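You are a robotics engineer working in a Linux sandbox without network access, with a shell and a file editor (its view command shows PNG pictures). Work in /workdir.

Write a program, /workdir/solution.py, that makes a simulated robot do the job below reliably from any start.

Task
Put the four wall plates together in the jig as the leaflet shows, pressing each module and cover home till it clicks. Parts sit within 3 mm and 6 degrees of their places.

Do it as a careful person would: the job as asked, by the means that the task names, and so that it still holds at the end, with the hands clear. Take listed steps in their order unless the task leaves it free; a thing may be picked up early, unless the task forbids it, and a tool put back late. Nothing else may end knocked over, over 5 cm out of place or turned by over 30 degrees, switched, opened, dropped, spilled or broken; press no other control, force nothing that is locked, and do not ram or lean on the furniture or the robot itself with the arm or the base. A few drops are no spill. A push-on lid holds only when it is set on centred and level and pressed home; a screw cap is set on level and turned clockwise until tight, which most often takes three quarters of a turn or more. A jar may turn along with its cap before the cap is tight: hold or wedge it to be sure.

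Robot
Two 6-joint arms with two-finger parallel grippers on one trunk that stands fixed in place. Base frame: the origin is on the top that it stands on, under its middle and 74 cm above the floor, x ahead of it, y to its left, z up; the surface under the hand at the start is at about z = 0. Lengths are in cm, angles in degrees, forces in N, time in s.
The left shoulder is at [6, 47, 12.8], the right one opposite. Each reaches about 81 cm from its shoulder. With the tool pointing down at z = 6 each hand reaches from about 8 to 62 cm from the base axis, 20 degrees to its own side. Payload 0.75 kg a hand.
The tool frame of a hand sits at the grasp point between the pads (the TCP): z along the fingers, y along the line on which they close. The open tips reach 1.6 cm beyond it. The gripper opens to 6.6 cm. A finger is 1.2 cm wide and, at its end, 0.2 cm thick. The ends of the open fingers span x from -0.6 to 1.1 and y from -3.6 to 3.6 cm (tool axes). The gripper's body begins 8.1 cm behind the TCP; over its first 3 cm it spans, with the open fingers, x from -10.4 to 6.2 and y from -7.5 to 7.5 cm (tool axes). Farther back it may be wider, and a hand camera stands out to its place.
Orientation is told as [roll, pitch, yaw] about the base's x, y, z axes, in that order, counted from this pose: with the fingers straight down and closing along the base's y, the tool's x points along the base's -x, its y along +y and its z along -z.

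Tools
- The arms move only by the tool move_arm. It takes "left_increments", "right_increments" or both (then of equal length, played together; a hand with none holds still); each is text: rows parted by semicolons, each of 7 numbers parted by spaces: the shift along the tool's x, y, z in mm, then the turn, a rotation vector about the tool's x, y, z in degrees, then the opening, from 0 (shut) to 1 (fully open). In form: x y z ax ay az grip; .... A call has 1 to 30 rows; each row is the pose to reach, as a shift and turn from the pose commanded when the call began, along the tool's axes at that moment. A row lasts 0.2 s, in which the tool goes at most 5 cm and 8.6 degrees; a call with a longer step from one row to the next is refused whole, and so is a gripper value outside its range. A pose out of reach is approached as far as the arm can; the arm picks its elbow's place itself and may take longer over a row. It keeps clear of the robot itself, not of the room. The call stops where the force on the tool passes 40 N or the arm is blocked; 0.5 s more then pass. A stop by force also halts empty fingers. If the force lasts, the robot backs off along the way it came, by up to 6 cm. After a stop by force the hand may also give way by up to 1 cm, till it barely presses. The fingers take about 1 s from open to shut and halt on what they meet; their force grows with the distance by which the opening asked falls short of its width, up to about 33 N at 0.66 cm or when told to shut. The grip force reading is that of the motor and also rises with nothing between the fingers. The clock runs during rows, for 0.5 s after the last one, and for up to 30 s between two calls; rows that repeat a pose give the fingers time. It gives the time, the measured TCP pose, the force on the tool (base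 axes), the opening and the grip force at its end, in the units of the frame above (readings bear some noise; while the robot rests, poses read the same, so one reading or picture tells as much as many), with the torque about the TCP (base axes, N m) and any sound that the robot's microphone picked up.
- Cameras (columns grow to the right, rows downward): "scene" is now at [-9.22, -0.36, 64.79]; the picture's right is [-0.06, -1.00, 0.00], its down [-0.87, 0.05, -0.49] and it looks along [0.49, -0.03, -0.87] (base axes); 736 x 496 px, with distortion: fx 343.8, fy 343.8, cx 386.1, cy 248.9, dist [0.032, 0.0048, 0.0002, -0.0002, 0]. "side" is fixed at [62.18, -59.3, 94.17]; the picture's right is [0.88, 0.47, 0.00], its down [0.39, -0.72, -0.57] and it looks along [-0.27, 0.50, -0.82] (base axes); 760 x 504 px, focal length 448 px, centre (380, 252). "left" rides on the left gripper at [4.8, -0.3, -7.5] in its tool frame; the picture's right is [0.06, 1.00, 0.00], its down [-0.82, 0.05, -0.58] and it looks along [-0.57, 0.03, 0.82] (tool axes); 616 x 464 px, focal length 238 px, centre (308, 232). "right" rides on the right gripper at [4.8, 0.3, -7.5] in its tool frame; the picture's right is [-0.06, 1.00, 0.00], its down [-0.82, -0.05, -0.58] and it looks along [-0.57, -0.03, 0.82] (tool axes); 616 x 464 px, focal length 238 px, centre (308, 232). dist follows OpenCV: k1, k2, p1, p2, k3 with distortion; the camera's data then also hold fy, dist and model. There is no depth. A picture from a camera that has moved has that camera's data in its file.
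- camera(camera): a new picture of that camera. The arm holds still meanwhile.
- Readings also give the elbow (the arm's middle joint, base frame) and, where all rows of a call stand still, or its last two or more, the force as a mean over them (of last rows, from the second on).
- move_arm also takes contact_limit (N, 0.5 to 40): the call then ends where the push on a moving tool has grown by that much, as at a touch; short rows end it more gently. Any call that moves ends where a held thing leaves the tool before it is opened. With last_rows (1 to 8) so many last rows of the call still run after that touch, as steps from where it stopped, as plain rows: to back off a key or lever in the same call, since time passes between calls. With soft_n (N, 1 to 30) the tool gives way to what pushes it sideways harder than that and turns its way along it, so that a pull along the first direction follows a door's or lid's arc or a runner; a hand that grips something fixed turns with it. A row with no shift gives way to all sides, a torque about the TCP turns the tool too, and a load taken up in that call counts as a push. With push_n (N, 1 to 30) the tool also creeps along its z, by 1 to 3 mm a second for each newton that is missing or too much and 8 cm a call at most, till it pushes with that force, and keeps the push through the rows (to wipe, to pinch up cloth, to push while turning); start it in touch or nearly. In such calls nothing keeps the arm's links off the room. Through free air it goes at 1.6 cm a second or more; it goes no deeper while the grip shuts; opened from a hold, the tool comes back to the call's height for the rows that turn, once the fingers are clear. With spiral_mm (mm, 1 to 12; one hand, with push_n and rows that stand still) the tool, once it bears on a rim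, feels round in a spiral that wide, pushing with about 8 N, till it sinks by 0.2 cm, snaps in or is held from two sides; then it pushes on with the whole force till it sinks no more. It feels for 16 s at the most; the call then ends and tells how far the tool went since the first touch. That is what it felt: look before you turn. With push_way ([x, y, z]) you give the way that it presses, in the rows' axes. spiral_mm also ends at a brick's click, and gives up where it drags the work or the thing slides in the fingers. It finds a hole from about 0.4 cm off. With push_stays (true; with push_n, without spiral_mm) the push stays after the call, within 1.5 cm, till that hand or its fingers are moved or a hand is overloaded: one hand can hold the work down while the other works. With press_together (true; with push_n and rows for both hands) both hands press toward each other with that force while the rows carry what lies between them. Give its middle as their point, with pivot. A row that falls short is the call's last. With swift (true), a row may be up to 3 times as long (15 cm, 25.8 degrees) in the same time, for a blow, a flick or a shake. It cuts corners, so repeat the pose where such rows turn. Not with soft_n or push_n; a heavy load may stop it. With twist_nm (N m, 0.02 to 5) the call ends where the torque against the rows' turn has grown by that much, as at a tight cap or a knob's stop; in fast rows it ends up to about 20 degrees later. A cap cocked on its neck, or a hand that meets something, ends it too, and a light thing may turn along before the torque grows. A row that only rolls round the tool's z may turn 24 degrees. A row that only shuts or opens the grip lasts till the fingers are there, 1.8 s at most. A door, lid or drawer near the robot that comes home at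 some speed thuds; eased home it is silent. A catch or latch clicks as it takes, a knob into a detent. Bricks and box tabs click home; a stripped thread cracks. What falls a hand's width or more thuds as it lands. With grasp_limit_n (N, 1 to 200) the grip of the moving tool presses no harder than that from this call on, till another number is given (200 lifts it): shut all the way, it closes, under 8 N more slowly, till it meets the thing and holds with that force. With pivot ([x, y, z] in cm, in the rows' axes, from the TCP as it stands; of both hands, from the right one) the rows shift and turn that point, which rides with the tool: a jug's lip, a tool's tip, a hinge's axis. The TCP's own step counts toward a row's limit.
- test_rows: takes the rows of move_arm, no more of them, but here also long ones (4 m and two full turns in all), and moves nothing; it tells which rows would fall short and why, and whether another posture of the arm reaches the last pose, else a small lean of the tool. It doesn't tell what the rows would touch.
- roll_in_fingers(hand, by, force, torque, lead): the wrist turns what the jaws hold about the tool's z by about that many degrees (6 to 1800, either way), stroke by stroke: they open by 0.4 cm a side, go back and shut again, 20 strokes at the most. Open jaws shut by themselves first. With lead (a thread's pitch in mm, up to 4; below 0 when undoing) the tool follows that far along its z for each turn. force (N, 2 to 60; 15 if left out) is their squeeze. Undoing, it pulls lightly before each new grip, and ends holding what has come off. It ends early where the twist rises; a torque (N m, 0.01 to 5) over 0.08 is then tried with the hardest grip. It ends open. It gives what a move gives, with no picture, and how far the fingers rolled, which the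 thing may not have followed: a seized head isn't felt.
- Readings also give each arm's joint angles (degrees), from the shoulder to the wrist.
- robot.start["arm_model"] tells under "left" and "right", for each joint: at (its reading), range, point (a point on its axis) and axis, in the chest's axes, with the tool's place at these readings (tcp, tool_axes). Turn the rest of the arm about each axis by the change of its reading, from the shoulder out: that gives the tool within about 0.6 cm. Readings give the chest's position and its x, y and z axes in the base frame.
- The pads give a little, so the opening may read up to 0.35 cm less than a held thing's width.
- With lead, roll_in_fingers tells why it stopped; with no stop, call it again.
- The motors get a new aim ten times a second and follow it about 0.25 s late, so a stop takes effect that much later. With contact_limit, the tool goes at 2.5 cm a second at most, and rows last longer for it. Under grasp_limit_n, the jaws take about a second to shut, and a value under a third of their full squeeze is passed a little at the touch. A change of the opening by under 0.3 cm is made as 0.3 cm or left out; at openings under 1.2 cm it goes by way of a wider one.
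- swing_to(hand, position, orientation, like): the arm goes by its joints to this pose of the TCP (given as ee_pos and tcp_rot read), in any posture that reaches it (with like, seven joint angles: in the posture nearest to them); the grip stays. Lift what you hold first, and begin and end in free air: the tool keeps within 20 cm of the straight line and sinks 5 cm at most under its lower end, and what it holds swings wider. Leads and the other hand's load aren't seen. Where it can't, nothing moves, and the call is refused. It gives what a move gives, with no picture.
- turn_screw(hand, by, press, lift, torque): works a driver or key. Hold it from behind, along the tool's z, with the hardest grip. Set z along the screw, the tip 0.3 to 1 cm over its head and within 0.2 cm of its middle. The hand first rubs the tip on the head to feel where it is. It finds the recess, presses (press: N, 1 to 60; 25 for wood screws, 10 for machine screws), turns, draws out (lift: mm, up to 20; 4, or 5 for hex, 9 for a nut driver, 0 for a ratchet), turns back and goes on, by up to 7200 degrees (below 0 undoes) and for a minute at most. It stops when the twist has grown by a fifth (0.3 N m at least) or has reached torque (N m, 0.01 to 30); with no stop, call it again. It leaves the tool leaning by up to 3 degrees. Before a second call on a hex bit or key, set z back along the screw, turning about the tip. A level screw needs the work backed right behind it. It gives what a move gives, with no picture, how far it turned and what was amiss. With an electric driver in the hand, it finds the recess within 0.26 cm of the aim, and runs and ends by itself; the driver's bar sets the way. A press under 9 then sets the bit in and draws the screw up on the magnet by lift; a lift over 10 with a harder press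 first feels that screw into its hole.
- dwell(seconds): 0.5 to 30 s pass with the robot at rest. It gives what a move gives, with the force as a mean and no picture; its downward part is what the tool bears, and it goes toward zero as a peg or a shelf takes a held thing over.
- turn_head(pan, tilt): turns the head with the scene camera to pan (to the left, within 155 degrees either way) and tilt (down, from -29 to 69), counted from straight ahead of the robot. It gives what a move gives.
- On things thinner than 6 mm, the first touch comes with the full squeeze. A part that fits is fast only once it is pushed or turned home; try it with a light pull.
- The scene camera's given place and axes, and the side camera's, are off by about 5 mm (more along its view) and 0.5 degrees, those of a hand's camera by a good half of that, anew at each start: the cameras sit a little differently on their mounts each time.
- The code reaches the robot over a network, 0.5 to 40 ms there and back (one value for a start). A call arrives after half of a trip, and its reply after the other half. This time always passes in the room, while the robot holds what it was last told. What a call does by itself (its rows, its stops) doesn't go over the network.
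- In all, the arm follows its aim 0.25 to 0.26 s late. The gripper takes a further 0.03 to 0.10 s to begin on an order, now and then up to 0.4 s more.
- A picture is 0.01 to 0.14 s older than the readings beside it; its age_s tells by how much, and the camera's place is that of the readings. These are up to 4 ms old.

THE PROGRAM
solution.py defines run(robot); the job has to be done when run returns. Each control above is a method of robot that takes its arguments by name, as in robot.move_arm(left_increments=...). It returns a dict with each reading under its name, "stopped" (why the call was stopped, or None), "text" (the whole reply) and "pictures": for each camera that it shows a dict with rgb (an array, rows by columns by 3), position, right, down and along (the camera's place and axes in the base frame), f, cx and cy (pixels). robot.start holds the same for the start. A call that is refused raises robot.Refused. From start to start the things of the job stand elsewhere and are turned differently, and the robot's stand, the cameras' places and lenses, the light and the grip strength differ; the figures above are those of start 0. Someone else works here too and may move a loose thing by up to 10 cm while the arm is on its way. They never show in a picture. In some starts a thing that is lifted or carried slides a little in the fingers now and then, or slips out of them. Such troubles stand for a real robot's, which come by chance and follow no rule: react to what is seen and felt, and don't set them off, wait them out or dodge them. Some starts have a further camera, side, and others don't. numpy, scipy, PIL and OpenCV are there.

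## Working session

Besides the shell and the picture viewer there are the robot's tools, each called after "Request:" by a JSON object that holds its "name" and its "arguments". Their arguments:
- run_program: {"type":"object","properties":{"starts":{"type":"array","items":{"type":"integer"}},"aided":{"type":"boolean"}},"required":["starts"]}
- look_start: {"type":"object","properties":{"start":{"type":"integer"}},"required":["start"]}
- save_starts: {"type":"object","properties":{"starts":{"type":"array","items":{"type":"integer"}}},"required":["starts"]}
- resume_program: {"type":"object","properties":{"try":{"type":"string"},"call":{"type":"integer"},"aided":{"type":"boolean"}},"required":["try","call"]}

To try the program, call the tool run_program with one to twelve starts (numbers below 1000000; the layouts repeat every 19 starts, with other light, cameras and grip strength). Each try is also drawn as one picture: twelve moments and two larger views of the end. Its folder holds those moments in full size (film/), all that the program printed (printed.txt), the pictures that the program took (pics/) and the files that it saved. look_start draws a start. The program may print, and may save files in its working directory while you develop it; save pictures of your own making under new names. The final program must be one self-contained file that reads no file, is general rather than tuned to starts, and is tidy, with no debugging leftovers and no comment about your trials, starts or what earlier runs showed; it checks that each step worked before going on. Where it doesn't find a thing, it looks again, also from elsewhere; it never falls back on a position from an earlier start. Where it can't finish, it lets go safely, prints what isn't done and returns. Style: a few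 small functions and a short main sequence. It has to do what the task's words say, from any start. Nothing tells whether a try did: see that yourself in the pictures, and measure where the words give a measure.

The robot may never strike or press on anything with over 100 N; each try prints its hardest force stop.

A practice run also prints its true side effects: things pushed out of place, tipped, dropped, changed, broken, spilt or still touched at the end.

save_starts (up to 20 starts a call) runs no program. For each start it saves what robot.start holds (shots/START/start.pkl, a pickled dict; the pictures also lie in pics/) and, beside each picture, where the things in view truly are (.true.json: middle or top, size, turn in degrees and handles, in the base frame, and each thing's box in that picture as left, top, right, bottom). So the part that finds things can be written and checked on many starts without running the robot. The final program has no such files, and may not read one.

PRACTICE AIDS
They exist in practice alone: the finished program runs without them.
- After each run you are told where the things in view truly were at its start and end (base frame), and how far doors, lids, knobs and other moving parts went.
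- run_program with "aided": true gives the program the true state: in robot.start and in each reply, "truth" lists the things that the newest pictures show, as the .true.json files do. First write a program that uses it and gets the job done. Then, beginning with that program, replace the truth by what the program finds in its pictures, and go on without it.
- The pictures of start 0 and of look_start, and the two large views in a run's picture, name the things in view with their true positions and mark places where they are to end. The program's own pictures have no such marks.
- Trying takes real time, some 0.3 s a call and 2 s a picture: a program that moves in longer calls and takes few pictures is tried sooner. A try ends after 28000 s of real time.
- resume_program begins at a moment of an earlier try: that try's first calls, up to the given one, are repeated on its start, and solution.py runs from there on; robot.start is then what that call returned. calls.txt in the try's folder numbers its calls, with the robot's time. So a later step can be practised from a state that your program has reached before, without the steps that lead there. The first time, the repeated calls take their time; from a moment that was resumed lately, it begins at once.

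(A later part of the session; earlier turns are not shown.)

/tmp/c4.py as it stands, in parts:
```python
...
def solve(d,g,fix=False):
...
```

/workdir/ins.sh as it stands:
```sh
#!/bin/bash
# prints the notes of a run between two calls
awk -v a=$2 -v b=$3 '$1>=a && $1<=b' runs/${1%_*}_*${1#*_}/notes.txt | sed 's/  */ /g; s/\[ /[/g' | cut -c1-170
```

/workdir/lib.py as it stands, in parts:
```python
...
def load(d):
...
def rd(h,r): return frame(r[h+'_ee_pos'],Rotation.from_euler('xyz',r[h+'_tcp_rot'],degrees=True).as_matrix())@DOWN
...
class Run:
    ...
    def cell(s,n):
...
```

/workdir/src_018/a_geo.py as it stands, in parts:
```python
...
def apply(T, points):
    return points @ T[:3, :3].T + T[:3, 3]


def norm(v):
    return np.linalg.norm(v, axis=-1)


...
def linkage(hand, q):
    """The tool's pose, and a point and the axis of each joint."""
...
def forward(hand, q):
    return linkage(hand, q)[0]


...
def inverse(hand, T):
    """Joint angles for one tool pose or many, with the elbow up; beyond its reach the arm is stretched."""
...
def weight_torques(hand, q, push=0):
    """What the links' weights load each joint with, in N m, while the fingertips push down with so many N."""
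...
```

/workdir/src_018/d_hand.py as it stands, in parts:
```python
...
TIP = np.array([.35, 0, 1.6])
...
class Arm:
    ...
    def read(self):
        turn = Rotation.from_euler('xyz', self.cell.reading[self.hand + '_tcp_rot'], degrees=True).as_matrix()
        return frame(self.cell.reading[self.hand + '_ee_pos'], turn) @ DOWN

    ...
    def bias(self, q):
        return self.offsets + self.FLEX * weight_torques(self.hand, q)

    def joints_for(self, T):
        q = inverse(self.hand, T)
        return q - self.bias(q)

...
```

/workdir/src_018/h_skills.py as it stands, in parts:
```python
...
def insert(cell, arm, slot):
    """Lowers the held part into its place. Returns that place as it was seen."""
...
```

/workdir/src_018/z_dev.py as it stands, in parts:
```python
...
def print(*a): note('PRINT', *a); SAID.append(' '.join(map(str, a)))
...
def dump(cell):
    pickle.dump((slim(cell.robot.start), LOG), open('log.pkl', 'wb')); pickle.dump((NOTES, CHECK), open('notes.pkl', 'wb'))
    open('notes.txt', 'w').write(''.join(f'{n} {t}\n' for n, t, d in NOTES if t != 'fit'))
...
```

```bash
cd /workdir && ./ins.sh 018_5706 40 62 | grep -v "done" | cut -c1-130; ./ins.sh 018_5711 850 880 | grep -v "done" | cut -c1-130; ./ins.sh 018_5718 166 180 | grep -v "done" | cut -c1-230;  ./ins.sh 018_5718 296 310 | grep -v "done" | cut -c1-130
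```

```text
40 plan grey [14.55 31.74 1. ] left cost 2.3 w 5.2 open 6.4 tilt 40 [15.5 11.14 0. 0. 0. -45. ] ()
42 travel left to [14.55 31.74 4.5 ] miss [0.14 -0.14 -0.19]
44 plan grey [14.77 31.83 0.97] left cost 1.0 w 5.2 open 6.4 tilt 41 [15.5 11.14 0. 0. 0. -45. ] ()
45 slide left to [14.79 31.82 2.84] miss [0.26 -0.03 -0.07] F [1.5, -0.3, 3.9]
46 slide left to [14.79 31.82 2.84] miss [0.13 0.04 -0.06] F [-5.5, 1.0, 0.7]
47 TEXT left hand out of reach, approached as far as the arm can: row 4 (row 4: the arm would meet the robot's body; short by 0.7 
47 slide left to [14.78 31.83 1.27] miss [0.34 -0.08 -0.72] F [1.2, -2.2, 4.3]
48 slide left to [14.78 31.83 1.27] miss [0.13 -0.02 -0.81] F [-4.9, 2.4, 0.9]
49 slide left to [14.78 31.83 1.27] miss [0.26 -0.02 -0.83] F [2.0, 1.5, 3.2]
49 SETBACK in surround the fingers did not get round the grey
49 PRINT Trying again: the fingers did not get round the grey.
50 width 7.6 -> 6.6
51 slide left to [14.5 31.85 6.09] miss [0.07 -0.02 -0.89] F [-0.2, 1.2, -6.2]
54 swing left to [29.97 11.39 7. ] miss [0.03 -0.01 0.01]
54 travel left to [29.97 11.39 7. ] miss [0.03 -0.01 0.01]
55 look_into False
56 travel left to [25.65 48. 30.4 ] miss [-0.02 -0.14 -0.14]
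57 survey 20 loose 0 seated t 85.1
58 plan grey [14.77 31.83 0.97] left cost 2.3 w 5.2 open 6.4 tilt 31 [15.5 11.14 0. 0. 0. -75. ] ()
59 travel left to [14.79 31.81 4.54] miss [0.03 -0.09 0.17]
61 plan grey [14.92 31.9 0.95] left cost 1.2 w 5.2 open 6.4 tilt 30 [15.5 11.14 0. 0. 0. -75. ] ()
62 slide left to [14.94 31.88 2.81] miss [0.16 -0.12 0.04] F [2.1, 0.7, 4.1]
850 slide right to [43. 3.93 9.15] miss [-0.05 0.05 0.1 ] F [-0.2, -0.9, -4.2]
851 plan white [43. 3.57 0.6 ] left cost 0.7 w 6 open 6.6 tilt 0 final ()
852 travel right to [25.65 -48. 30.4 ] miss [0.15 0.04 0.07]
854 travel left to [43. 3.57 3.7 ] miss [0.24 -0.08 0.04]
855 hunt 1 [42.96 5.69 1.17 -126.51 126.87 0.02] grade 0.87
855 hunt 17 [42.79 5.68 1.51 -119.7 120.06 -14.93] grade 1.05
856 plan white [42.93 5.67 0.93] left cost 0.6 w 6 open 6.6 tilt 14 [30.5 18.57 1.2 23.49 178.46 -0. ] ()
858 travel left to [41.98 5.68 4.75] miss [0.01 -0.19 0.1 ]
860 plan white [43.03 7.24 0.54] left cost -0.7 w 6 open 6.6 tilt 11 [33. 18.57 1.2 -166.3 68.88 0. ] ()
861 slide left to [42.59 5.74 2.85] miss [0.1 -0. -0.05] F [-8.1, 9.8, 0.9]
862 slide left to [43.01 5.74 0.73] miss [0.18 -0.11 -0.02] F [-1.9, 0.4, 5.7]
863 slide left to [43.01 5.74 0.73] miss [-0.03 -0.12 -0.08] F [-9.0, 9.3, 0.2]
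864 width 0.0 -> 0.71
864 SETBACK in take the fingers missed the white
864 PRINT Trying again: the fingers missed the white.
865 width 1.7 -> 1.7
866 slide left to [43.12 5.78 4.9 ] miss [0.05 -0.04 -0.17] F [0.1, -0.7, -5.5]
867 travel left to [29.89 6.32 7.25] miss [0.12 -0.25 -0. ]
868 look_into False
869 travel left to [25.65 48. 30.4 ] miss [0.16 -0.18 -0.07]
870 survey 4 loose 16 seated t 1400.4
871 plan white [45.56 7.68 0.7 ] left cost 0.0 w 6 open 6.6 tilt 1 final ()
873 travel left to [45.51 7.68 3.88] miss [-0.09 -0.35 0.03]
875 plan white [45.63 7.62 0.63] left cost -0.8 w 6 open 6.6 tilt 0 final ()
876 slide left to [45.63 7.62 2.04] miss [-0.05 -0.21 -0.05] F [-10.1, 11.0, 0.2]
877 slide left to [45.63 7.62 2.04] miss [-0.02 -0.1 -0.1 ] F [-7.4, 7.7, 0.0]
878 slide left to [45.63 7.62 0.28] miss [-0.03 -0.2 0.2 ] F [2.9, -1.2, 5.3]
879 slide left to [45.63 7.62 0.28] miss [0.02 -0.09 0.08] F [-6.3, 6.0, 0.7]
880 width 0.0 -> 5.91
166 travel left to [43.89 41.73 4.5 ] miss [0.09 -0.02 -0.11]
168 plan purple [43.83 41.66 0.89] left cost -0.6 w 5.2 open 6.4 tilt 20 [18. -6.98 0. -0. -0. -105. ] ()
169 slide left to [43.82 41.66 2.7 ] miss [0.06 -0.08 0.05] F [1.3, 0.6, 4.1]
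170 slide left to [43.83 41.66 1.19] miss [0.04 -0.13 0.02] F [1.9, -0.5, 4.1]
171 width 0.0 -> 5.1
172 slide left to [43.77 41.81 4.63] miss [0.12 -0.04 -0. ] F [0.1, 0.1, -6.6]
173 held purple top 5.43 grade 1.87 w 5.1 grasp [-0.42 0. 0.28 0.02 20.14 0.11]
175 STOPPED move_arm stopped in row 8 (left hand): the held thing left the tool; the commanded pose is now the measured one
175 SETBACK in travel the arm was stopped on its way
175 SETBACK in set_down the arm was stopped on its way
175 PRINT Trying again: the arm was stopped on its way.
176 width 1.0 -> 1.0
177 slide left to [22.37 1.14 10.42] miss [-0.03 0.26 -1.03] F [-0.7, 0.2, -5.6]
180 swing left to [25.65 48. 30.4 ] miss [-0.01 -0.02 0. ]
180 travel left to [25.65 48. 30.4 ] miss [-0.01 -0.02 0. ]
296 slide right to [32.45 -2.82 7.34] miss [0.09 -0.02 0.04] F [0.5, -0.3, -5.0]
296 ===== ('socket', 2, 0)
297 travel right to [25.65 -48. 30.4 ] miss [0.04 -0. -0.07]
298 survey 14 loose 6 seated t 504.0
299 plan socket [51.18 -17.09 1.04] right cost 0.2 w 4.18 open 5.4 tilt 10 [43.76 -20.66 0.91 86.06 49.69 -93.92] ()
301 travel right to [52.22 -17.08 4.76] miss [0.14 0.1 0.27]
302 hunt 1 [49.05 -17.46 0.83 -1.01 85.77 2.32] grade 1.15
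302 hunt 17 [50. -17.45 1.73 3.18 -158.33 0.63] grade 1.76
302 SETBACK in choose_plan no hand can take the socket
302 SETBACK in approach no hand can take the socket
302 PRINT Trying again: no hand can take the socket.
303 width 7.6 -> 6.59
304 slide right to [52.15 -16.95 8.44] miss [0.19 -0.02 0.1 ] F [0.6, 0.7, -4.7]
306 travel right to [32.38 -11.26 7.88] miss [0.13 0.11 0.04]
307 look_into False
308 travel right to [25.65 -48. 30.4 ] miss [0.21 0.06 -0.14]
309 survey 14 loose 6 seated t 558.1
310 plan socket [42.34 -23.14 1.04] right cost 0.4 w 4.18 open 5.4 tilt 20 [18. -19.48 0. 0. 0. 135. ] ()
```

```bash
cd /workdir && cat > /tmp/fr.py <<'E'
import sys; sys.path.insert(0,'/workdir')
from lib import *
D={}
for d in sorted(sum([glob.glob('runs/%s_*'%k) for k in ('013','018')],[])):
    R=Run(d); c=R.cell(60); rows={'left':[],'right':[]}; read=dict(R.start); reads=[dict(read)]
    for _,_,r in R.log: read.update({k:v for k,v in r.items() if 'ee_pos' in k or 'tcp_rot' in k}); reads.append({k:v for k,v in read.items() if 'ee_pos' in k or 'tcp_rot' in k})
    for n,t,x in R.notes:
        if t.startswith('  slide'):
            h=t.split()[1]; arm=c.arms[h]; q=arm.joints_for(x['target']); q1=inverse(h,rd(h,reads[n])); q0=inverse(h,rd(h,reads[n-1]))
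            _,P,A=linkage(h,q); tip=apply(x['target'],TIP); J=np.radians(np.cross(A,tip-P)).T
            rows[h].append(dict(n=n,q=q,q0=q0,q1=q1,load=weight_torques(h,q),J=J,tip=tip,down=tip[2]-apply(forward(h,q0+arm.bias(q0)),TIP)[2],w=R.log[n-1][2].get(h+'_width')))
    for h in rows: D[d[5:],h]=rows[h]
pickle.dump(D,open('/tmp/fr.pkl','wb'))
E
python3 /tmp/fr.py; cat > /tmp/fr2.py <<'E'
import sys; sys.path.insert(0,'/workdir')
from lib import *
D=pickle.load(open('/tmp/fr.pkl','rb'))
for key,rows in D.items():
    rows=[r for r in rows if norm(r['J']@(r['q']-r['q1']))<.45 and (r['down']>-1.2 or r['down']<-1.0 and r['tip'][2]>5)]
    E=np.array([r['q']-r['q1'] for r in rows]); W=np.array([np.clip((r['q']-r['q0'])/.1,-1,1) for r in rows]); L=np.array([r['load'] for r in rows]); J=np.array([r['J'] for r in rows])
    C=[];res=E.copy()
    for j in range(6):
        X=np.c_[np.ones(len(E)),W[:,j],L[:,j]-L[:,j].mean()]; c=np.linalg.solve(X.T@X+np.diag([.1,.1,.1]),X.T@E[:,j]); C.append(c); res[:,j]-=X@c
    C=np.array(C); tipe=lambda e:np.sqrt(np.mean(np.einsum('nij,nj->ni',J,e)**2,0))
    print(key[0][-4:],key[1][0],len(E),tipe(E),tipe(res),'b',C[:5,0],'f',C[:5,1])
E
python3 /tmp/fr2.py | sed 's/  */ /g; s/0\./\./g' | tail -24
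```

```text
5700 l 85 [.08 .08 .11] [.08 .07 .1 ] b [ .02 -.01 -.03 -.04 .02] f [ .06 -.04 -.03 -.01 -.01]
5700 r 111 [.07 .08 .1 ] [.06 .08 .1 ] b [-.01 .02 -.05 .05 -. ] f [ .07 -.01 -.01 -.03 -. ]
5703 l 160 [.12 .08 .11] [.08 .09 .12] b [-.02 -.12 .19 -.04 -.07] f [ .14 .03 -.01 -.02 .04]
5703 r 72 [.07 .08 .09] [.05 .07 .09] b [-.01 -.01 -.02 -.02 .01] f [ .08 .02 -.03 -.08 -.04]
5706 l 101 [.12 .09 .1 ] [.09 .09 .08] b [ .01 .09 -.12 .02 -.07] f [ .09 -.04 -.08 -.04 -.04]
5706 r 104 [.08 .09 .09] [.08 .07 .09] b [ .01 .01 -.03 .04 -.01] f [ .09 -.02 .03 -.01 .01]
5707 l 93 [.09 .08 .11] [.06 .07 .09] b [ .01 -.04 .06 -.04 -.07] f [ .13 -.04 -.02 -.04 -.03]
5707 r 123 [.09 .08 .08] [.06 .06 .07] b [-.01 -. -.1 .06 .03] f [ .11 -. -.04 -.07 -.03]
5708 l 55 [.07 .07 .08] [.06 .06 .07] b [-. -.02 . -.05 -.01] f [ .07 .01 .01 -.07 .02]
5708 r 136 [.07 .08 .1 ] [.07 .06 .08] b [-.03 -.06 .02 .02 .01] f [ .09 .01 -.09 -.1 -.03]
5710 l 79 [.08 .09 .09] [.07 .08 .09] b [ .03 . -.06 -.05 .02] f [ . -.02 -.04 -.08 -.07]
5710 r 138 [.09 .09 .1 ] [.08 .08 .1 ] b [ .01 -.03 .02 -.01 -.03] f [ .13 -.02 -.01 -.05 -.02]
5711 l 87 [.08 .09 .11] [.06 .06 .08] b [ .01 .11 -.23 . -.01] f [ .08 -.02 -.11 -.05 -.02]
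5711 r 136 [.08 .08 .11] [.06 .07 .11] b [-.03 .03 -.08 .03 .04] f [ .13 -.03 .01 -.04 -.01]
5712 l 130 [.08 .09 .1 ] [.07 .08 .09] b [ .01 .01 -.07 -.03 .03] f [ .09 -.03 -.08 -.03 -.04]
5712 r 81 [.08 .09 .1 ] [.06 .08 .08] b [-.02 . -.08 .04 .05] f [ .07 -.05 -.06 -.13 -.01]
5713 l 124 [.09 .1 .1 ] [.07 .08 .1 ] b [ . .03 -.09 -.04 .01] f [ .09 -.04 .01 -.09 -. ]
5713 r 77 [.09 .09 .11] [.06 .08 .1 ] b [ .01 -.11 .09 -.01 -.01] f [ .12 .01 -.09 -.04 -.07]
5715 l 83 [.06 .06 .09] [.05 .06 .07] b [ .02 -.07 -.01 -.08 -. ] f [ .06 -.04 -. -.07 -.02]
5715 r 104 [.08 .08 .1 ] [.06 .07 .1 ] b [-.02 -.04 . .06 .1 ] f [ .11 .02 -.02 -.05 -.01]
5717 l 51 [.06 .06 .09] [.05 .05 .08] b [ . .01 -.01 -.05 -.04] f [ .06 -.01 -.05 -.08 -.01]
5717 r 166 [.08 .08 .11] [.06 .07 .08] b [ .02 .08 -.12 . -.01] f [ .07 -.04 -.11 -.05 -.01]
5718 l 51 [.07 .06 .1 ] [.05 .05 .08] b [-. . -.13 -.02 .06] f [ .08 -.03 -.07 -.12 -.06]
5718 r 151 [.08 .07 .11] [.07 .06 .09] b [-.01 .08 -.1 -.02 -.01] f [ .05 -.04 -.08 -.02 -.03]
```

```bash
cd /workdir && ls && wc -l src/* && cat mk.sh
```

```text
__pycache__
base.py
crop.py
dev.py
e4.py
e5.py
ends.py
ev.sh
ins.sh
kin.py
lib.py
mk.sh
old
pics
resume.py
runs
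shots
show.py
solution.py
src
srcA
srcB
src_010
src_011
src_012
src_013
src_018
start0
sub.py
tmp
vis0.py
  156 src/a_geo.py
  148 src/b_shapes.py
  214 src/c_view.py
  176 src/d_hand.py
  174 src/e_find.py
  237 src/f_plan.py
  164 src/g_cell.py
  338 src/h_skills.py
  134 src/z_dev.py
 1741 total
#!/bin/bash
# mk.sh [extra python lines]  : dev build ;  mk.sh final : final build
cd /workdir
if [ "$1" = final ]; then cat src/[a-y]_*.py > solution.py; else cat src/[a-z]_*.py > solution.py; for l in "$@"; do echo "$l" >> solution.py; done; fi
python3 -m py_compile solution.py && wc -l solution.py
```

```bash
cd /workdir && cat src/a_geo.py src/b_shapes.py src/c_view.py
```

```text
"""Puts four wall plates together in the jig. Lengths are in cm, angles in degrees, poses are 4 x 4 matrices."""
from collections import Counter
from functools import cached_property
from itertools import chain, product

import cv2
import numpy as np
from scipy.optimize import least_squares
from scipy.spatial import ConvexHull
from scipy.spatial.transform import Rotation

# What the leaflet shows, from left to right: frame, modules from far to near, cover.
PLATES = [('grey', ('switch', 'bell', 'switch'), 'white'),
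          ('orange', ('dimmer', 'socket', 'dimmer'), 'green'),
          ('teal', ('socket', 'switch', 'socket'), 'blue'),
          ('purple', ('switch', 'socket', 'switch'), 'pink')]


# ---------------------------------------------------------------- poses

def pose(x=0., y=0., z=0., rx=0., ry=0., rz=0.):
    """A shift and a rotation vector as a matrix."""
    T = np.eye(4)
    T[:3, :3] = cv2.Rodrigues(np.radians([rx, ry, rz]).astype(float))[0]
    T[:3, 3] = x, y, z
    return T


def unpose(T):
    return np.r_[T[:3, 3], Rotation.from_matrix(T[:3, :3]).as_rotvec(degrees=True)]


def frame(position, axes):
    T = np.eye(4)
    T[:3, :3], T[:3, 3] = axes, position
    return T


def inv(T):
    return frame(-T[:3, :3].T @ T[:3, 3], T[:3, :3].T)


def apply(T, points):
    return points @ T[:3, :3].T + T[:3, 3]


def norm(v):
    return np.linalg.norm(v, axis=-1)


def gap(A, B):
    """Shift and turn that lead from pose A to pose B, in base axes."""
    return np.r_[B[:3, 3] - A[:3, 3], unpose(B @ inv(A))[3:]]


def heading(v):
    return np.degrees(np.arctan2(v[1], v[0]))


def wrap(angle, period=360):
    return (angle + period / 2) % period - period / 2


def grid(reach, step, axes=((1, 0, 0), (0, 1, 0))):
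    """Shifts that fill a disc."""
    ticks = np.arange(-int(reach / step), int(reach / step) + 1) * step
    spots = np.array(list(product(ticks, ticks)))
    return spots[norm(spots) <= reach + 1e-6] @ np.array(axes, float)


def raised(T, height):
    return pose(z=height) @ T


DOWN = pose(ry=180)
HALF_TURN = pose(rz=180)


# ---------------------------------------------------------------- arm geometry

SIDE = {'left': 1, 'right': -1}
LOW = np.array([-100, -95, 5, -105, 12, -164])
HIGH = np.array([100, 66, 172, 105, 119, 164])
WAIST_LIMIT = 75.5      # toward the trunk
UPPER_ARM, FOREARM, HAND = np.array([5.955, 0, 30]), 30, 19.97


def shoulder(hand):
    return np.array([6, 47 * SIDE[hand], 12.8])


def spin(axis, angle):
    c, s = np.cos(np.radians(angle)), np.sin(np.radians(angle))
    return np.array([[c, 0, s], [0, 1, 0], [-s, 0, c]] if axis == 'y' else [[c, -s, 0], [s, c, 0], [0, 0, 1]])


def linkage(hand, q):
    """The tool's pose, and a point and the axis of each joint."""
    waist = spin('z', q[0])
    elbow = shoulder(hand) + waist @ spin('y', q[1]) @ UPPER_ARM
    fore = waist @ spin('y', q[1] + q[2])
    wrist = elbow + FOREARM * fore[:, 2]
    rolled = fore @ spin('z', q[3])
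    tool = rolled @ spin('y', q[4]) @ spin('z', q[5])
    return (frame(wrist + HAND * tool[:, 2], tool), np.array([shoulder(hand)] * 2 + [elbow] + [wrist] * 3),
            np.array([waist[:, 2], waist[:, 1], waist[:, 1], fore[:, 2], rolled[:, 1], tool[:, 2]]))


def forward(hand, q):
    return linkage(hand, q)[0]


def wrist_of(hand, T):
    """The wrist's place from the shoulder, for one tool pose or many."""
    return T[..., :3, 3] - HAND * T[..., :3, 2] - shoulder(hand)


def inverse(hand, T):
    """Joint angles for one tool pose or many, with the elbow up; beyond its reach the arm is stretched."""
    wrist = wrist_of(hand, T)
    upper, lean = norm(UPPER_ARM), np.arctan2(UPPER_ARM[0], UPPER_ARM[2])
    cosine = np.clip((norm(wrist) ** 2 - upper ** 2 - FOREARM ** 2) / (2 * upper * FOREARM), -1, 1)
    bend, waist = np.arccos(cosine), np.arctan2(wrist[..., 1], wrist[..., 0])
    rise = np.arctan2(norm(wrist[..., :2]), wrist[..., 2]) - np.arctan2(FOREARM * np.sin(bend), upper + FOREARM * cosine)
    cw, sw, cp, sp = np.cos(waist), np.sin(waist), np.cos(rise + bend), np.sin(rise + bend)
    fore = np.stack([cw * cp, sw * cp, -sp, -sw, cw, 0 * cw, cw * sp, sw * sp, cp], -1).reshape(*cw.shape, 3, 3)
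    M = fore @ T[..., :3, :3]
    return np.degrees(np.stack([waist, rise - lean, bend + lean, np.arctan2(M[..., 1, 2], M[..., 0, 2]),
                                np.arccos(np.clip(M[..., 2, 2], -1, 1)), np.arctan2(M[..., 2, 1], -M[..., 2, 0])], -1))


def strain(arm, T, spare=0):
    """How awkward tool poses are for an arm: 0 when easy, infinite when it can't take them or rise from them."""
    q, wrist = inverse(arm.hand, T) - arm.offsets, wrist_of(arm.hand, T)
    stretch, inward = norm(wrist + [0, 0, 1] * np.maximum(0, 7.5 - T[..., 2:3, 3])), -SIDE[arm.hand] * q[..., 0]
    pitch, roll, bend = np.radians([q[..., 1] + q[..., 2], q[..., 3], q[..., 4]])
    outward, aside = np.sin(pitch) * np.cos(bend) + np.cos(pitch) * np.sin(bend) * np.cos(roll), np.sin(bend) * np.sin(roll)
    from_foot = [np.hypot(norm(wrist[..., :2]) + k * outward, k * aside) - 2 * spare for k in (0, HAND / 2, HAND)]
    possible = ((q > LOW + 3 * spare) & (q < HIGH - 3 * spare)).all(-1) & (stretch < 59.9 - .6 * spare) & \
        (inward < WAIST_LIMIT - 1.5 * spare) & (from_foot[0] > 15) & (from_foot[1] > 18.6) & (from_foot[2] > 12.5 + 3 * spare)
    cost = .4 * np.maximum(0, stretch - 57) + np.maximum(0, 20.5 - from_foot[1]) + .3 * np.maximum(0, inward - 73) + \
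        .04 * np.maximum(0, 25 - q[..., 4]) + abs(q[..., 3]) / 200
    return np.where(possible, cost, np.inf)


def weight_torques(hand, q, push=0):
    """What the links' weights load each joint with, in N m, while the fingertips push down with so many N."""
    T, points, axes = linkage(hand, q)
    links = [(.8, (points[0] + points[2]) / 2, 2), (.75, (points[2] + points[3]) / 2, 3),
             (.15, points[3] + 5 * T[:3, 2], 5), (.6, T[:3, 3] - T[:3, :3] @ [1, 0, 10], 6),
             (-push / 9.81, T[:3, 3] + 1.6 * T[:3, 2], 6)]
    torques = np.zeros(6)
    for mass, middle, joints in links:
        lever = middle - points[:joints]
        torques[:joints] += .0981 * mass * (axes[:joints, 1] * lever[:, 0] - axes[:joints, 0] * lever[:, 1])
    return torques


# ---------------------------------------------------------------- shapes of the things

JIG_TOP, POCKET_PITCH, SLOT_PITCH = 2.4, 8.5, 2.3
FLANGE = 1.2          # height of a frame's flange above its bottom
MODULE_BODY, MODULE_TOP = 2.1, 3.05


def box(length, width, z0, z1, x=0., y=0.):
    return [[x - length / 2, y - width / 2, z0], [x + length / 2, y + width / 2, z1]]


def ring(length, width, inner_length, inner_width, z0, z1, y=0.):
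    return [b for s in (-1, 1) for b in (
        box((length - inner_length) / 2, inner_width, z0, z1, s * (length + inner_length) / 4, y),
        box(length, (width - inner_width) / 2, z0, z1, 0, y + s * (width + inner_width) / 4))]


def outline(length, width, z, x=0., y=0.):
    corners = [[x + a * length / 2, y + b * width / 2, z] for a, b in ((-1, -1), (1, -1), (1, 1), (-1, 1))]
    return [[corners[i - 1], corners[i]] for i in range(4)]


def posts(length, width, z0, z1, y=0.):
    return [[a, b] for (a, _), (b, _) in zip(outline(length, width, z0, 0, y), outline(length, width, z1, 0, y))]


def circle(radius, count, T):
    corners = [apply(T @ pose(rz=360 * (i + .5) / count), np.array([radius / np.cos(np.pi / count), 0, 0])) for i in range(count)]
    return [[corners[i - 1], corners[i]] for i in range(count)]


def wire(length, width, z0, z1):
    return outline(length, width, z0) + outline(length, width, z1) + posts(length, width, z0, z1)


def crosses(points, eye, boxes):
    """Whether a box lies between each point and the eye."""
    ray = (eye - points)[:, None] + 1e-9
    a, b = (boxes[:, 0] + .02 - points[:, None]) / ray, (boxes[:, 1] - .02 - points[:, None]) / ray
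    enter, leave = np.minimum(a, b).max(2), np.maximum(a, b).min(2)
    return ((enter < leave) & (leave > 0) & (enter < 1)).any(1)


def depth_in(points, boxes):
    """How deep each point lies in a set of boxes; below zero, how far outside."""
    beyond = np.maximum(boxes[:, 0] - points[..., None, :], points[..., None, :] - boxes[:, 1])
    return -(norm(np.maximum(beyond, 0)) + np.minimum(beyond.max(-1), 0)).min(-1)


def face_samples(block, spacing):
    """Rows of point, normal and area that cover a box."""
    size, rows = block[1] - block[0], []
    counts = np.maximum(1, np.round(size / spacing)).astype(int)
    for axis, end in product(range(3), range(2)):
        ticks = [[end] if i == axis else (np.arange(n) + .5) / n for i, n in enumerate(counts)]
        points = block[0] + size * np.stack(np.meshgrid(*ticks), -1).reshape(-1, 3)
        facing = [*np.eye(3)[axis] * (2 * end - 1), np.delete(size / counts, axis).prod()]
        rows.append(np.c_[points, np.tile(facing, (len(points), 1))])
    return np.concatenate(rows)


class Shape:
    """Painted boxes, with points on their edges and faces to look for in pictures."""

    def __init__(self, kind, painted, lines, spacing, marks=()):
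        self.kind, self.painted, self.lines, self.marks = kind, painted, lines, list(marks)
        self.boxes = np.array([b for _, blocks in painted for b in blocks], float)
        self.bounds = np.array([self.boxes[:, 0].min(0), self.boxes[:, 1].max(0)])
        self.middle = self.bounds.mean(0)
        self.corners = np.array([c for b in self.boxes for c in product(*b.T)])
        runs = [(a, b, max(1, round(norm(b - a) / spacing))) for a, b in np.array([*lines, *marks], float)]
        self.coarse = sum(n for _, _, n in runs[:len(lines)])
        self.edge = np.array([a + (b - a) * (i + .5) / n for a, b, n in runs for i in range(n)])
        self.along = np.array([(b - a) / norm(b - a) for a, b, n in runs for _ in range(n)])
        rows = np.array([[*row, PAINTS.index(paint)] for paint, blocks in painted if paint
                         for b in np.array(blocks, float) for row in face_samples(b, 2 * spacing)]).reshape(-1, 8)
        rows = rows[depth_in(rows[:, :3] + .01 * rows[:, 3:6], self.boxes) < 0]
        self.skin, self.normal, self.area, self.paint = rows[:, :3], rows[:, 3:6], rows[:, 6], rows[:, 7].astype(int)
        self.cloud = np.concatenate([face_samples(b, .13)[:, :3] for b in self.boxes])


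def frame_shape(paint):
    bars = [s * SLOT_PITCH / 2 for s in (-1, 1)]
    blocks = ring(9.8, 5.2, 6.62, 3.9, FLANGE, 2) + ring(7.2, 4.5, 6.62, 3.9, 0, FLANGE)
    lines = wire(9.8, 5.2, FLANGE, 2) + outline(6.62, 3.9, 2) + outline(6.62, 3.9, 0) + outline(7.2, 4.5, 0)
    lines += [line for x in bars for line in outline(.28, 3.9, 1.9, x)[::2]]
    return Shape('frame', [(paint, blocks + [box(.28, 3.9, 0, 1.9, x) for x in bars])], lines, .4)


def module_shape(paint, marks, control=None, size=(.1, .1, .01)):
    painted = [('body', [box(1.82, 3.73, 0, MODULE_BODY)]), (paint, [box(2.18, 4.18, MODULE_BODY, MODULE_TOP)]),
               (control, [box(*size[:2], MODULE_TOP, MODULE_TOP + size[2])])]
    lines = wire(2.18, 4.18, MODULE_BODY, MODULE_TOP) + outline(1.82, 3.73, 0) + posts(1.82, 3.73, 0, MODULE_BODY)
    contacts = [line for x, y in product((-.92, .92), repeat=2) for line in circle(.18, 4, pose(x, y, .9, ry=90))]
    return Shape('module', painted, lines, .25, contacts + marks)


def cover_shape(paint):
    blocks = ring(10.93, 5.95, 7.02, 4.35, .75, 1.2) + ring(10.93, 5.95, 10.1, 5.45, 0, .75)
    groove = outline(10.93, 5.95, .8) + outline(7.02, 4.35, .75)
    return Shape('cover', [(paint, blocks)], wire(10.93, 5.95, 0, 1.2) + outline(7.02, 4.35, 1.2), .4, groove)


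def slot_of(row):
    """A module's place in its frame; rows count from the far side."""
    return np.array([(1 - row) * SLOT_PITCH, 0, 2 - MODULE_BODY])


def plate_shape(pocket, rows):
    """A frame with the modules of so many rows in it."""
    name, modules, _ = PLATES[pocket]
    parts = [(SHAPES[name], 0)] + [(SHAPES[modules[row]], slot_of(row)) for row in range(rows)]
    painted = [(paint, np.add(blocks, shift)) for shape, shift in parts for paint, blocks in shape.painted]
    return Shape('plate', painted, [np.add(line, shift) for shape, shift in parts for line in shape.lines + shape.marks], .25)


def jig_shape():
    pockets = [(1.5 - i) * POCKET_PITCH for i in range(4)]
    blocks = [b for y in pockets for b in ring(14, POCKET_PITCH, 7.32, 4.63, 0, JIG_TOP, y)]
    lines = outline(14, 4 * POCKET_PITCH, JIG_TOP) + posts(14, 4 * POCKET_PITCH, 0, JIG_TOP)
    return Shape('jig', [(None, blocks)], lines + [e for y in pockets for e in outline(7.32, 4.63, JIG_TOP, 0, y)], .5)


def bench_shape():
    """The jig with its two tabs and the four rails beside it."""
    jig, rails = jig_shape(), [box(1.1, 20.7, 0, 1.2, x, -34.1) for x in (-2.7, 5.7, 12.3, 20.7)]
    tabs = [box(2.4, 2, 0, .6, 0, s * 18) for s in (-1, 1)]
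    lines = [np.array(e) + [x, -34.1, 0] for x in (-2.7, 5.7, 12.3, 20.7) for e in wire(1.1, 20.7, 0, 1.2)]
    return Shape('bench', [(None, [*jig.boxes, *rails, *tabs])], jig.lines + lines, .5)


# Brightness and two hue measures of each paint against the table's wood: on a lit top, and on a side.
COLOURS = {'grey': ((-.1, -.085, -.155), (-.7, -.06, -.12)), 'orange': ((-.23, .33, .29), (-.75, .34, .15)),
           'teal': ((-.3, -.54, -.135), (-.85, -.33, -.1)), 'purple': ((-.24, .09, -.49), (-.75, .05, -.37)),
           'white': ((.25, -.07, -.125), (-.07, -.03, -.07)), 'green': ((-.14, -.29, .135), (-.5, -.2, .12)),
           'blue': ((-.11, -.355, -.38), (-.4, -.25, -.32)), 'pink': ((-.08, .2, -.12), (-.4, .2, -.07)),
           'red': ((-.38, .59, -.065), (-.6, .42, -.03)), 'yellow': ((-.08, .055, .48), (-.48, .11, .39)),
           'black': ((-.68, -.055, -.145), (-.75, -.01, -.06)), 'body': ((-.34, -.07, -.155), (-.7, -.015, -.06))}
WOODS = [((0, .005, .01), (.15, .025, .04)), ((-.05, .045, .14), (.15, .03, .05)), ((-.55, .04, .07), (.3, .045, .09))]
PAINTS = list(COLOURS)
SHAPES = {'switch': module_shape('white', outline(1.64, 3.34, 3.38), 'white', (1.6, 3.3, .33)),
          'socket': module_shape('black', [line for y in (-1.07, 0, 1.07) for line in circle(.37, 8, pose(0, y, MODULE_TOP))]),
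          'bell': module_shape('red', circle(.65, 14, pose(z=3.38)), 'white', (1.2, 1.2, .33)),
          'dimmer': module_shape('yellow', circle(.74, 16, pose(z=4)), 'yellow', (1.3, 1.3, .95)),
          **{plate[0]: frame_shape(plate[0]) for plate in PLATES}, **{plate[2]: cover_shape(plate[2]) for plate in PLATES},
          'jig': jig_shape(), 'bench': bench_shape()}


# ---------------------------------------------------------------- pictures

def sample(image, pixels):
    found = cv2.remap(image, pixels.astype(np.float32), None, cv2.INTER_LINEAR, borderMode=cv2.BORDER_REPLICATE)
    return found.reshape(*pixels.shape[:2], -1)


class View:
    """A picture without distortion, the camera's pose, and which pixels are free of the robot."""

    def __init__(self, picture, T, near=False, hue=None):
        self.picture, self.T, self.near, self.hue, self.f = picture, T, near, hue, picture['f']
        self.centre = np.array([picture['cx'], picture['cy']]) - .5
        rgb = np.asarray(picture['rgb'])
        if 'dist' in picture:
            lens = lambda fy: np.array([[self.f, 0, self.centre[0]], [0, fy, self.centre[1]], [0, 0, 1]])
            rgb = cv2.undistort(rgb, lens(picture.get('fy', self.f)), np.array(picture['dist'], float), None, lens(self.f))
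        self.rgb = rgb
        self.image = cv2.GaussianBlur(rgb.astype(np.float32), (0, 0), .7)
        self.free = np.pad(np.ones(np.array(rgb.shape[:2]) - 8, np.uint8), 4)
        self.ridges = {}

    def pixels(self, points):
        seen = apply(inv(self.T), points)
        return self.f * seen[..., :2] / np.maximum(seen[..., 2:], .5) + self.centre

    def ground(self, pixels, z):
        """Where the rays through these pixels meet a level plane."""
        rays = np.concatenate([pixels - self.centre, np.full(pixels.shape[:-1] + (1,), self.f)], -1) @ self.T[:3, :3].T
        return self.T[:3, 3] + rays * (z - self.T[2, 3]) / np.minimum(rays[..., 2:], -1e-3)

    def index(self, pixels):
        rows, columns = self.free.shape
        return np.clip(pixels[..., 1] + .5, 0, rows - 1).astype(np.int32) * columns + \
            np.clip(pixels[..., 0] + .5, 0, columns - 1).astype(np.int32)

    def shows(self, points):
        return self.free.ravel()[self.index(self.pixels(points))] > 0

    def silhouette(self, bodies, grow=0):
        """The pixels that convex bodies, given by their corners, cover."""
        mask = np.zeros_like(self.free)
        for corners in bodies:
            cv2.fillConvexPoly(mask, cv2.convexHull(np.round(self.pixels(corners)).astype(np.int32)), 1)
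        return cv2.dilate(mask, np.ones((2 * grow + 1,) * 2, np.uint8)) > 0

    @cached_property
    def logs(self):
        """Each pixel's brightness and two hue measures, as logarithms."""
        return np.log(self.image + 8) @ np.array([[1 / 3, 1, 0], [1 / 3, -1, 1], [1 / 3, 0, -1]], np.float32)

    def table_masks(self):
        """Of every eighth pixel: those that show the table beside the jig, the whole table, and anything but the robot."""
        rows, columns = self.free.shape
        x, y, _ = self.ground(np.stack(np.meshgrid(np.arange(4, columns, 8), np.arange(4, rows, 8))).T, 0).T
        free = self.free[4::8, 4::8] > 0
        table = free & (abs(x - 28) < 24) & (abs(y) < 60)
        return table & ((abs(x - 29) > 11) | (abs(y) > 24)), table, free

    def wood_hue(self):
        return np.median(self.logs[4::8, 4::8][next(m for m in self.table_masks() if m.sum() > 150)], 0)[1:]

    @cached_property
    def colours(self):
        """The logarithms relative to those of the table's wood near by."""
        coarse, masks, hue = self.logs[4::8, 4::8], self.table_masks(), self.wood_hue() if self.hue is None else self.hue
        woody = (norm(coarse[..., 1:] - hue) < .07) & (coarse[..., 0] > np.percentile(coarse[..., 0], 90) - .9)
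        wood = np.float32([np.median(coarse[next((m & woody for m in masks if (m & woody).sum() > 150), masks[2]), 0]), *hue])
        weight = (woody & masks[1] & (coarse[..., 0] > wood[0] - .45)).astype(np.float32)
        blur = lambda a: cv2.GaussianBlur(a, (0, 0), 5)
        local = wood + blur((coarse - wood) * weight[..., None]) / (blur(weight)[..., None] + .01)
        return self.logs - cv2.resize(local, self.free.shape[::-1])

    @cached_property
    def paint_maps(self):
        """For each paint, lit and on a side, from 1 where a pixel has that paint to -1 where it has not."""
        colours = self.colours.reshape(-1, 3)

        def density(mean, spread):
            distance = np.square(colours - np.float32(mean)) @ np.float32(1 / np.square(spread))
            return np.float32(1 / np.prod(spread)) / np.square(np.square(1 + distance / 6))

        other, maps = sum(density(*wood) for wood in WOODS) / 2 + 12, []
        for top, side in COLOURS.values():
            spread = .025 + .15 * abs(np.array(top[1:]) - [-.07, -.14])
            glare = density(.6 * np.array(top) + .4 * np.array(COLOURS['white'][0]), [.13, *.7 * spread])
            lit, dim = density(top, [.13, *spread]) + .25 * glare, density(side, [.25, *1.6 * spread])
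            if self.near:       # the hand throws its shadow, into which the wood may shine
                maps += [lit + dim + sum(density(np.add(top, shade), [.22, *1.3 * spread]) for shade in ((-.35, 0, 0), (-.4, .05, .09)))] * 2
            else:
                maps += [lit, dim + .15 * lit]
        return np.array([(m - other) / (m + other) * self.free.ravel() for m in maps])

    def explain(self, shape, T):
        """Takes the pixels that this thing accounts for out of the search for others."""
        covered = self.silhouette(apply(T, shape.corners).reshape(-1, 8, 3), 1).ravel()
        maps = self.paint_maps[:, covered]
        own = maps[[2 * p + k for p in set(shape.paint) for k in (0, 1)]].max(0)
        at = np.flatnonzero(covered)[own > np.maximum(-.5, maps.max(0) - .5)]
        self.paint_maps[:, at] = np.minimum(self.paint_maps[:, at], -.3)

    def ridge_maps(self, width):
        """For eight directions, how near each pixel is to an edge that faces that way."""
        if width not in self.ridges:
            light = self.image.mean(2, keepdims=True) + 40
            gx, gy = (cv2.Sobel(self.image, -1, *order) / 8 / light for order in ((1, 0), (0, 1)))
            xx, xy, yy = (gx * gx).sum(2), (gx * gy).sum(2), (gy * gy).sum(2)
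            maps = [np.maximum((xx - yy) * np.cos(t) + 2 * xy * np.sin(t), 0) / (xx + yy + .025 ** 2)
                    for t in np.arange(8, dtype=np.float32) * np.float32(np.pi / 4)]
            kernel = np.ones((width, width), np.uint8)
            self.ridges[width] = np.array([cv2.GaussianBlur(cv2.dilate(m * m * self.free, kernel), (0, 0), width / 2.5)
                                           for m in maps]).reshape(8, -1)
        return self.ridges[width]

    def edges_of(self, shape, T, cover=()):
        """The shape's edge points that face the camera, with their pixels and normals in the picture."""
        count = None if self.near else shape.coarse
        points, along = apply(T, shape.edge[:count]), shape.along[:count] @ T[:3, :3].T
        keep = self.unhidden(points, [(shape, T), *cover])
        points, pixels = points[keep], self.pixels(points[keep])
        run = self.pixels(points + .05 * along[keep]) - pixels
        return points, pixels, run[:, ::-1] * [1, -1] / (norm(run)[:, None] + 1e-9)

    def unhidden(self, points, things):
        keep = apply(inv(self.T), points)[:, 2] > 1
        for shape, T in things:
            keep &= ~crosses(apply(inv(T), points), (inv(T) @ self.T)[:3, 3], shape.boxes)
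        return keep

    def skin_of(self, shape, T, cover=()):
        """The shape's face points in sight, with their paints and the solid angles that they fill."""
        points = apply(T, shape.skin)
        to_eye = self.T[:3, 3] - points
        normals = shape.normal @ T[:3, :3].T
        area = shape.area * (normals * to_eye).sum(1) / norm(to_eye) ** 3
        keep = area > 0
        keep[keep] = self.unhidden(points[keep], [(shape, T), *cover])
        return points[keep], (2 * shape.paint + (normals[:, 2] < .85))[keep], area[keep]

    def nearest_edges(self, pixels, normals, reach):
        """Distance along each normal to the likeliest edge, and how far that edge can be trusted."""
        steps = np.arange(-reach - 1, reach + 1.01, .5)
        line = pixels[:, None] + steps[:, None] * normals[:, None]
        profile = sum(sample(self.image, line + k * normals[:, None, ::-1] * [1, -1]) for k in (-1.5, 0, 1.5)) / 3
        slope = norm(profile[:, 2:] - profile[:, :-2]) / (profile.mean((1, 2))[:, None] + 40)
        before, at, after, steps = slope[:, :-2], slope[:, 1:-1], slope[:, 2:], steps[2:-2]
        merit = (at >= before) * (at > after) * np.minimum(at, .15) * np.exp(-(steps / reach) ** 2)
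        best = np.arange(len(pixels)), merit.argmax(1)
        a, b, c = before[best], at[best], after[best]
        offset = steps[best[1]] + np.clip(.25 * (a - c) / np.minimum(a - 2 * b + c, -1e-9), -.5, .5)
        return offset, np.clip((b - .015) / .04, 0, 1) * (merit[best] > 0)


def refine(view, shape, T, slack, reaches=(4, 3, 2, 2), cover=(), axes=np.eye(3), pivot=None):
    """Fits the shape's edges to the picture, within the slack (three shifts, three turns) along the axes.
    Returns the pose and the share of the edges in sight that were met."""
    middle = shape.middle if pivot is None else apply(inv(T), pivot)
    start, pivot, x, met = T, frame(apply(T, middle), axes), np.zeros(6), 0.
    prior = np.diag(1 / np.square(slack))
    for reach in reaches:
        points, pixels, normals = view.edges_of(shape, T, cover)
        keep = view.shows(points)
        if keep.sum() < 12:
            return T, 0.
        points, pixels, normals = points[keep], pixels[keep], normals[keep]
        offset, trust = view.nearest_edges(pixels, normals, reach)
        pull = np.c_[normals * view.f, -(normals * (pixels - view.centre)).sum(1)] / apply(inv(view.T), points)[:, 2:]
        pull = pull @ view.T[:3, :3].T
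        J = np.c_[pull @ axes, np.radians(np.cross(points - apply(T, middle), pull)) @ axes]
        step = np.zeros(6)
        for _ in range(5):
            weight = trust / (1 + (4 * (offset - J @ step) / reach) ** 2) * min(1, 60 / len(points)) * (2 / reach) ** 2
            step = np.linalg.solve(J.T @ (J * weight[:, None]) + prior, J.T @ (weight * offset) - prior @ x)
        x += step
        T = pivot @ pose(*x) @ inv(pivot) @ start
        met = np.mean(trust / (1 + (offset - J @ step) ** 4))
    return T, met


def search(view, shape, poses, shifts, count, width=3, cover=(), doubt=lambda T: 0):
    """Tries each pose with each shift against the picture's edges and colours. Returns the best few."""
    ridges, to_camera, found = view.ridge_maps(width), inv(view.T), []
    moves = (shifts @ view.T[:3, :3]).astype(np.float32)[:, None]

    def look_up(points):
        seen = apply(to_camera, points).astype(np.float32) + moves
        return view.index(seen[..., :2] * (np.float32(view.f) / np.maximum(seen[..., 2:], .5)) + view.centre.astype(np.float32))

    for T in poses:
        points, _, normals = (a[::2] for a in view.edges_of(shape, T, cover))
        at = look_up(points)
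        facing = np.round(heading(normals.T) / 22.5).astype(int) % 8
        score = ridges[facing, at].sum(1) / (view.free.ravel()[at].sum(1) + .15 * len(points) + 1)
        if len(shape.skin):
            points, paint, area = view.skin_of(shape, T, cover)
            score = score + view.paint_maps[paint, look_up(points)] @ area / (area.sum() + 1e-9)
        best = pose(*shifts[score.argmax()]) @ T
        found.append((score.max() - doubt(best), best))
    return [T for _, T in sorted(found, key=lambda f: -f[0])[:count]]


def best_fit(view, shape, guesses, slack, reaches=(4, 3, 2, 2), cover=(), axes=np.eye(3), doubt=lambda T: 0):
    """Refines each guess. Returns the best pose, counting the doubt about each, and its grade:
    up to 1 for the edges that it meets, and up to 1 for the colours that it accounts for."""
    poses, grades = zip(*(refine(view, shape, T, slack, reaches, cover, axes) for T in guesses))
    if len(shape.skin):
        skins = [view.skin_of(shape, T, cover) for T in poses]
        matches = [view.paint_maps[paint, view.index(view.pixels(points))] @ area for points, paint, area in skins]
        areas = np.array([area.sum() for _, _, area in skins]) + 1e-9
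        best = np.argmax(grades + matches / areas.max() - [doubt(T) for T in poses])
        return poses[best], grades[best] + matches[best] / areas[best]
    return poses[np.argmax(grades)], max(grades)
```

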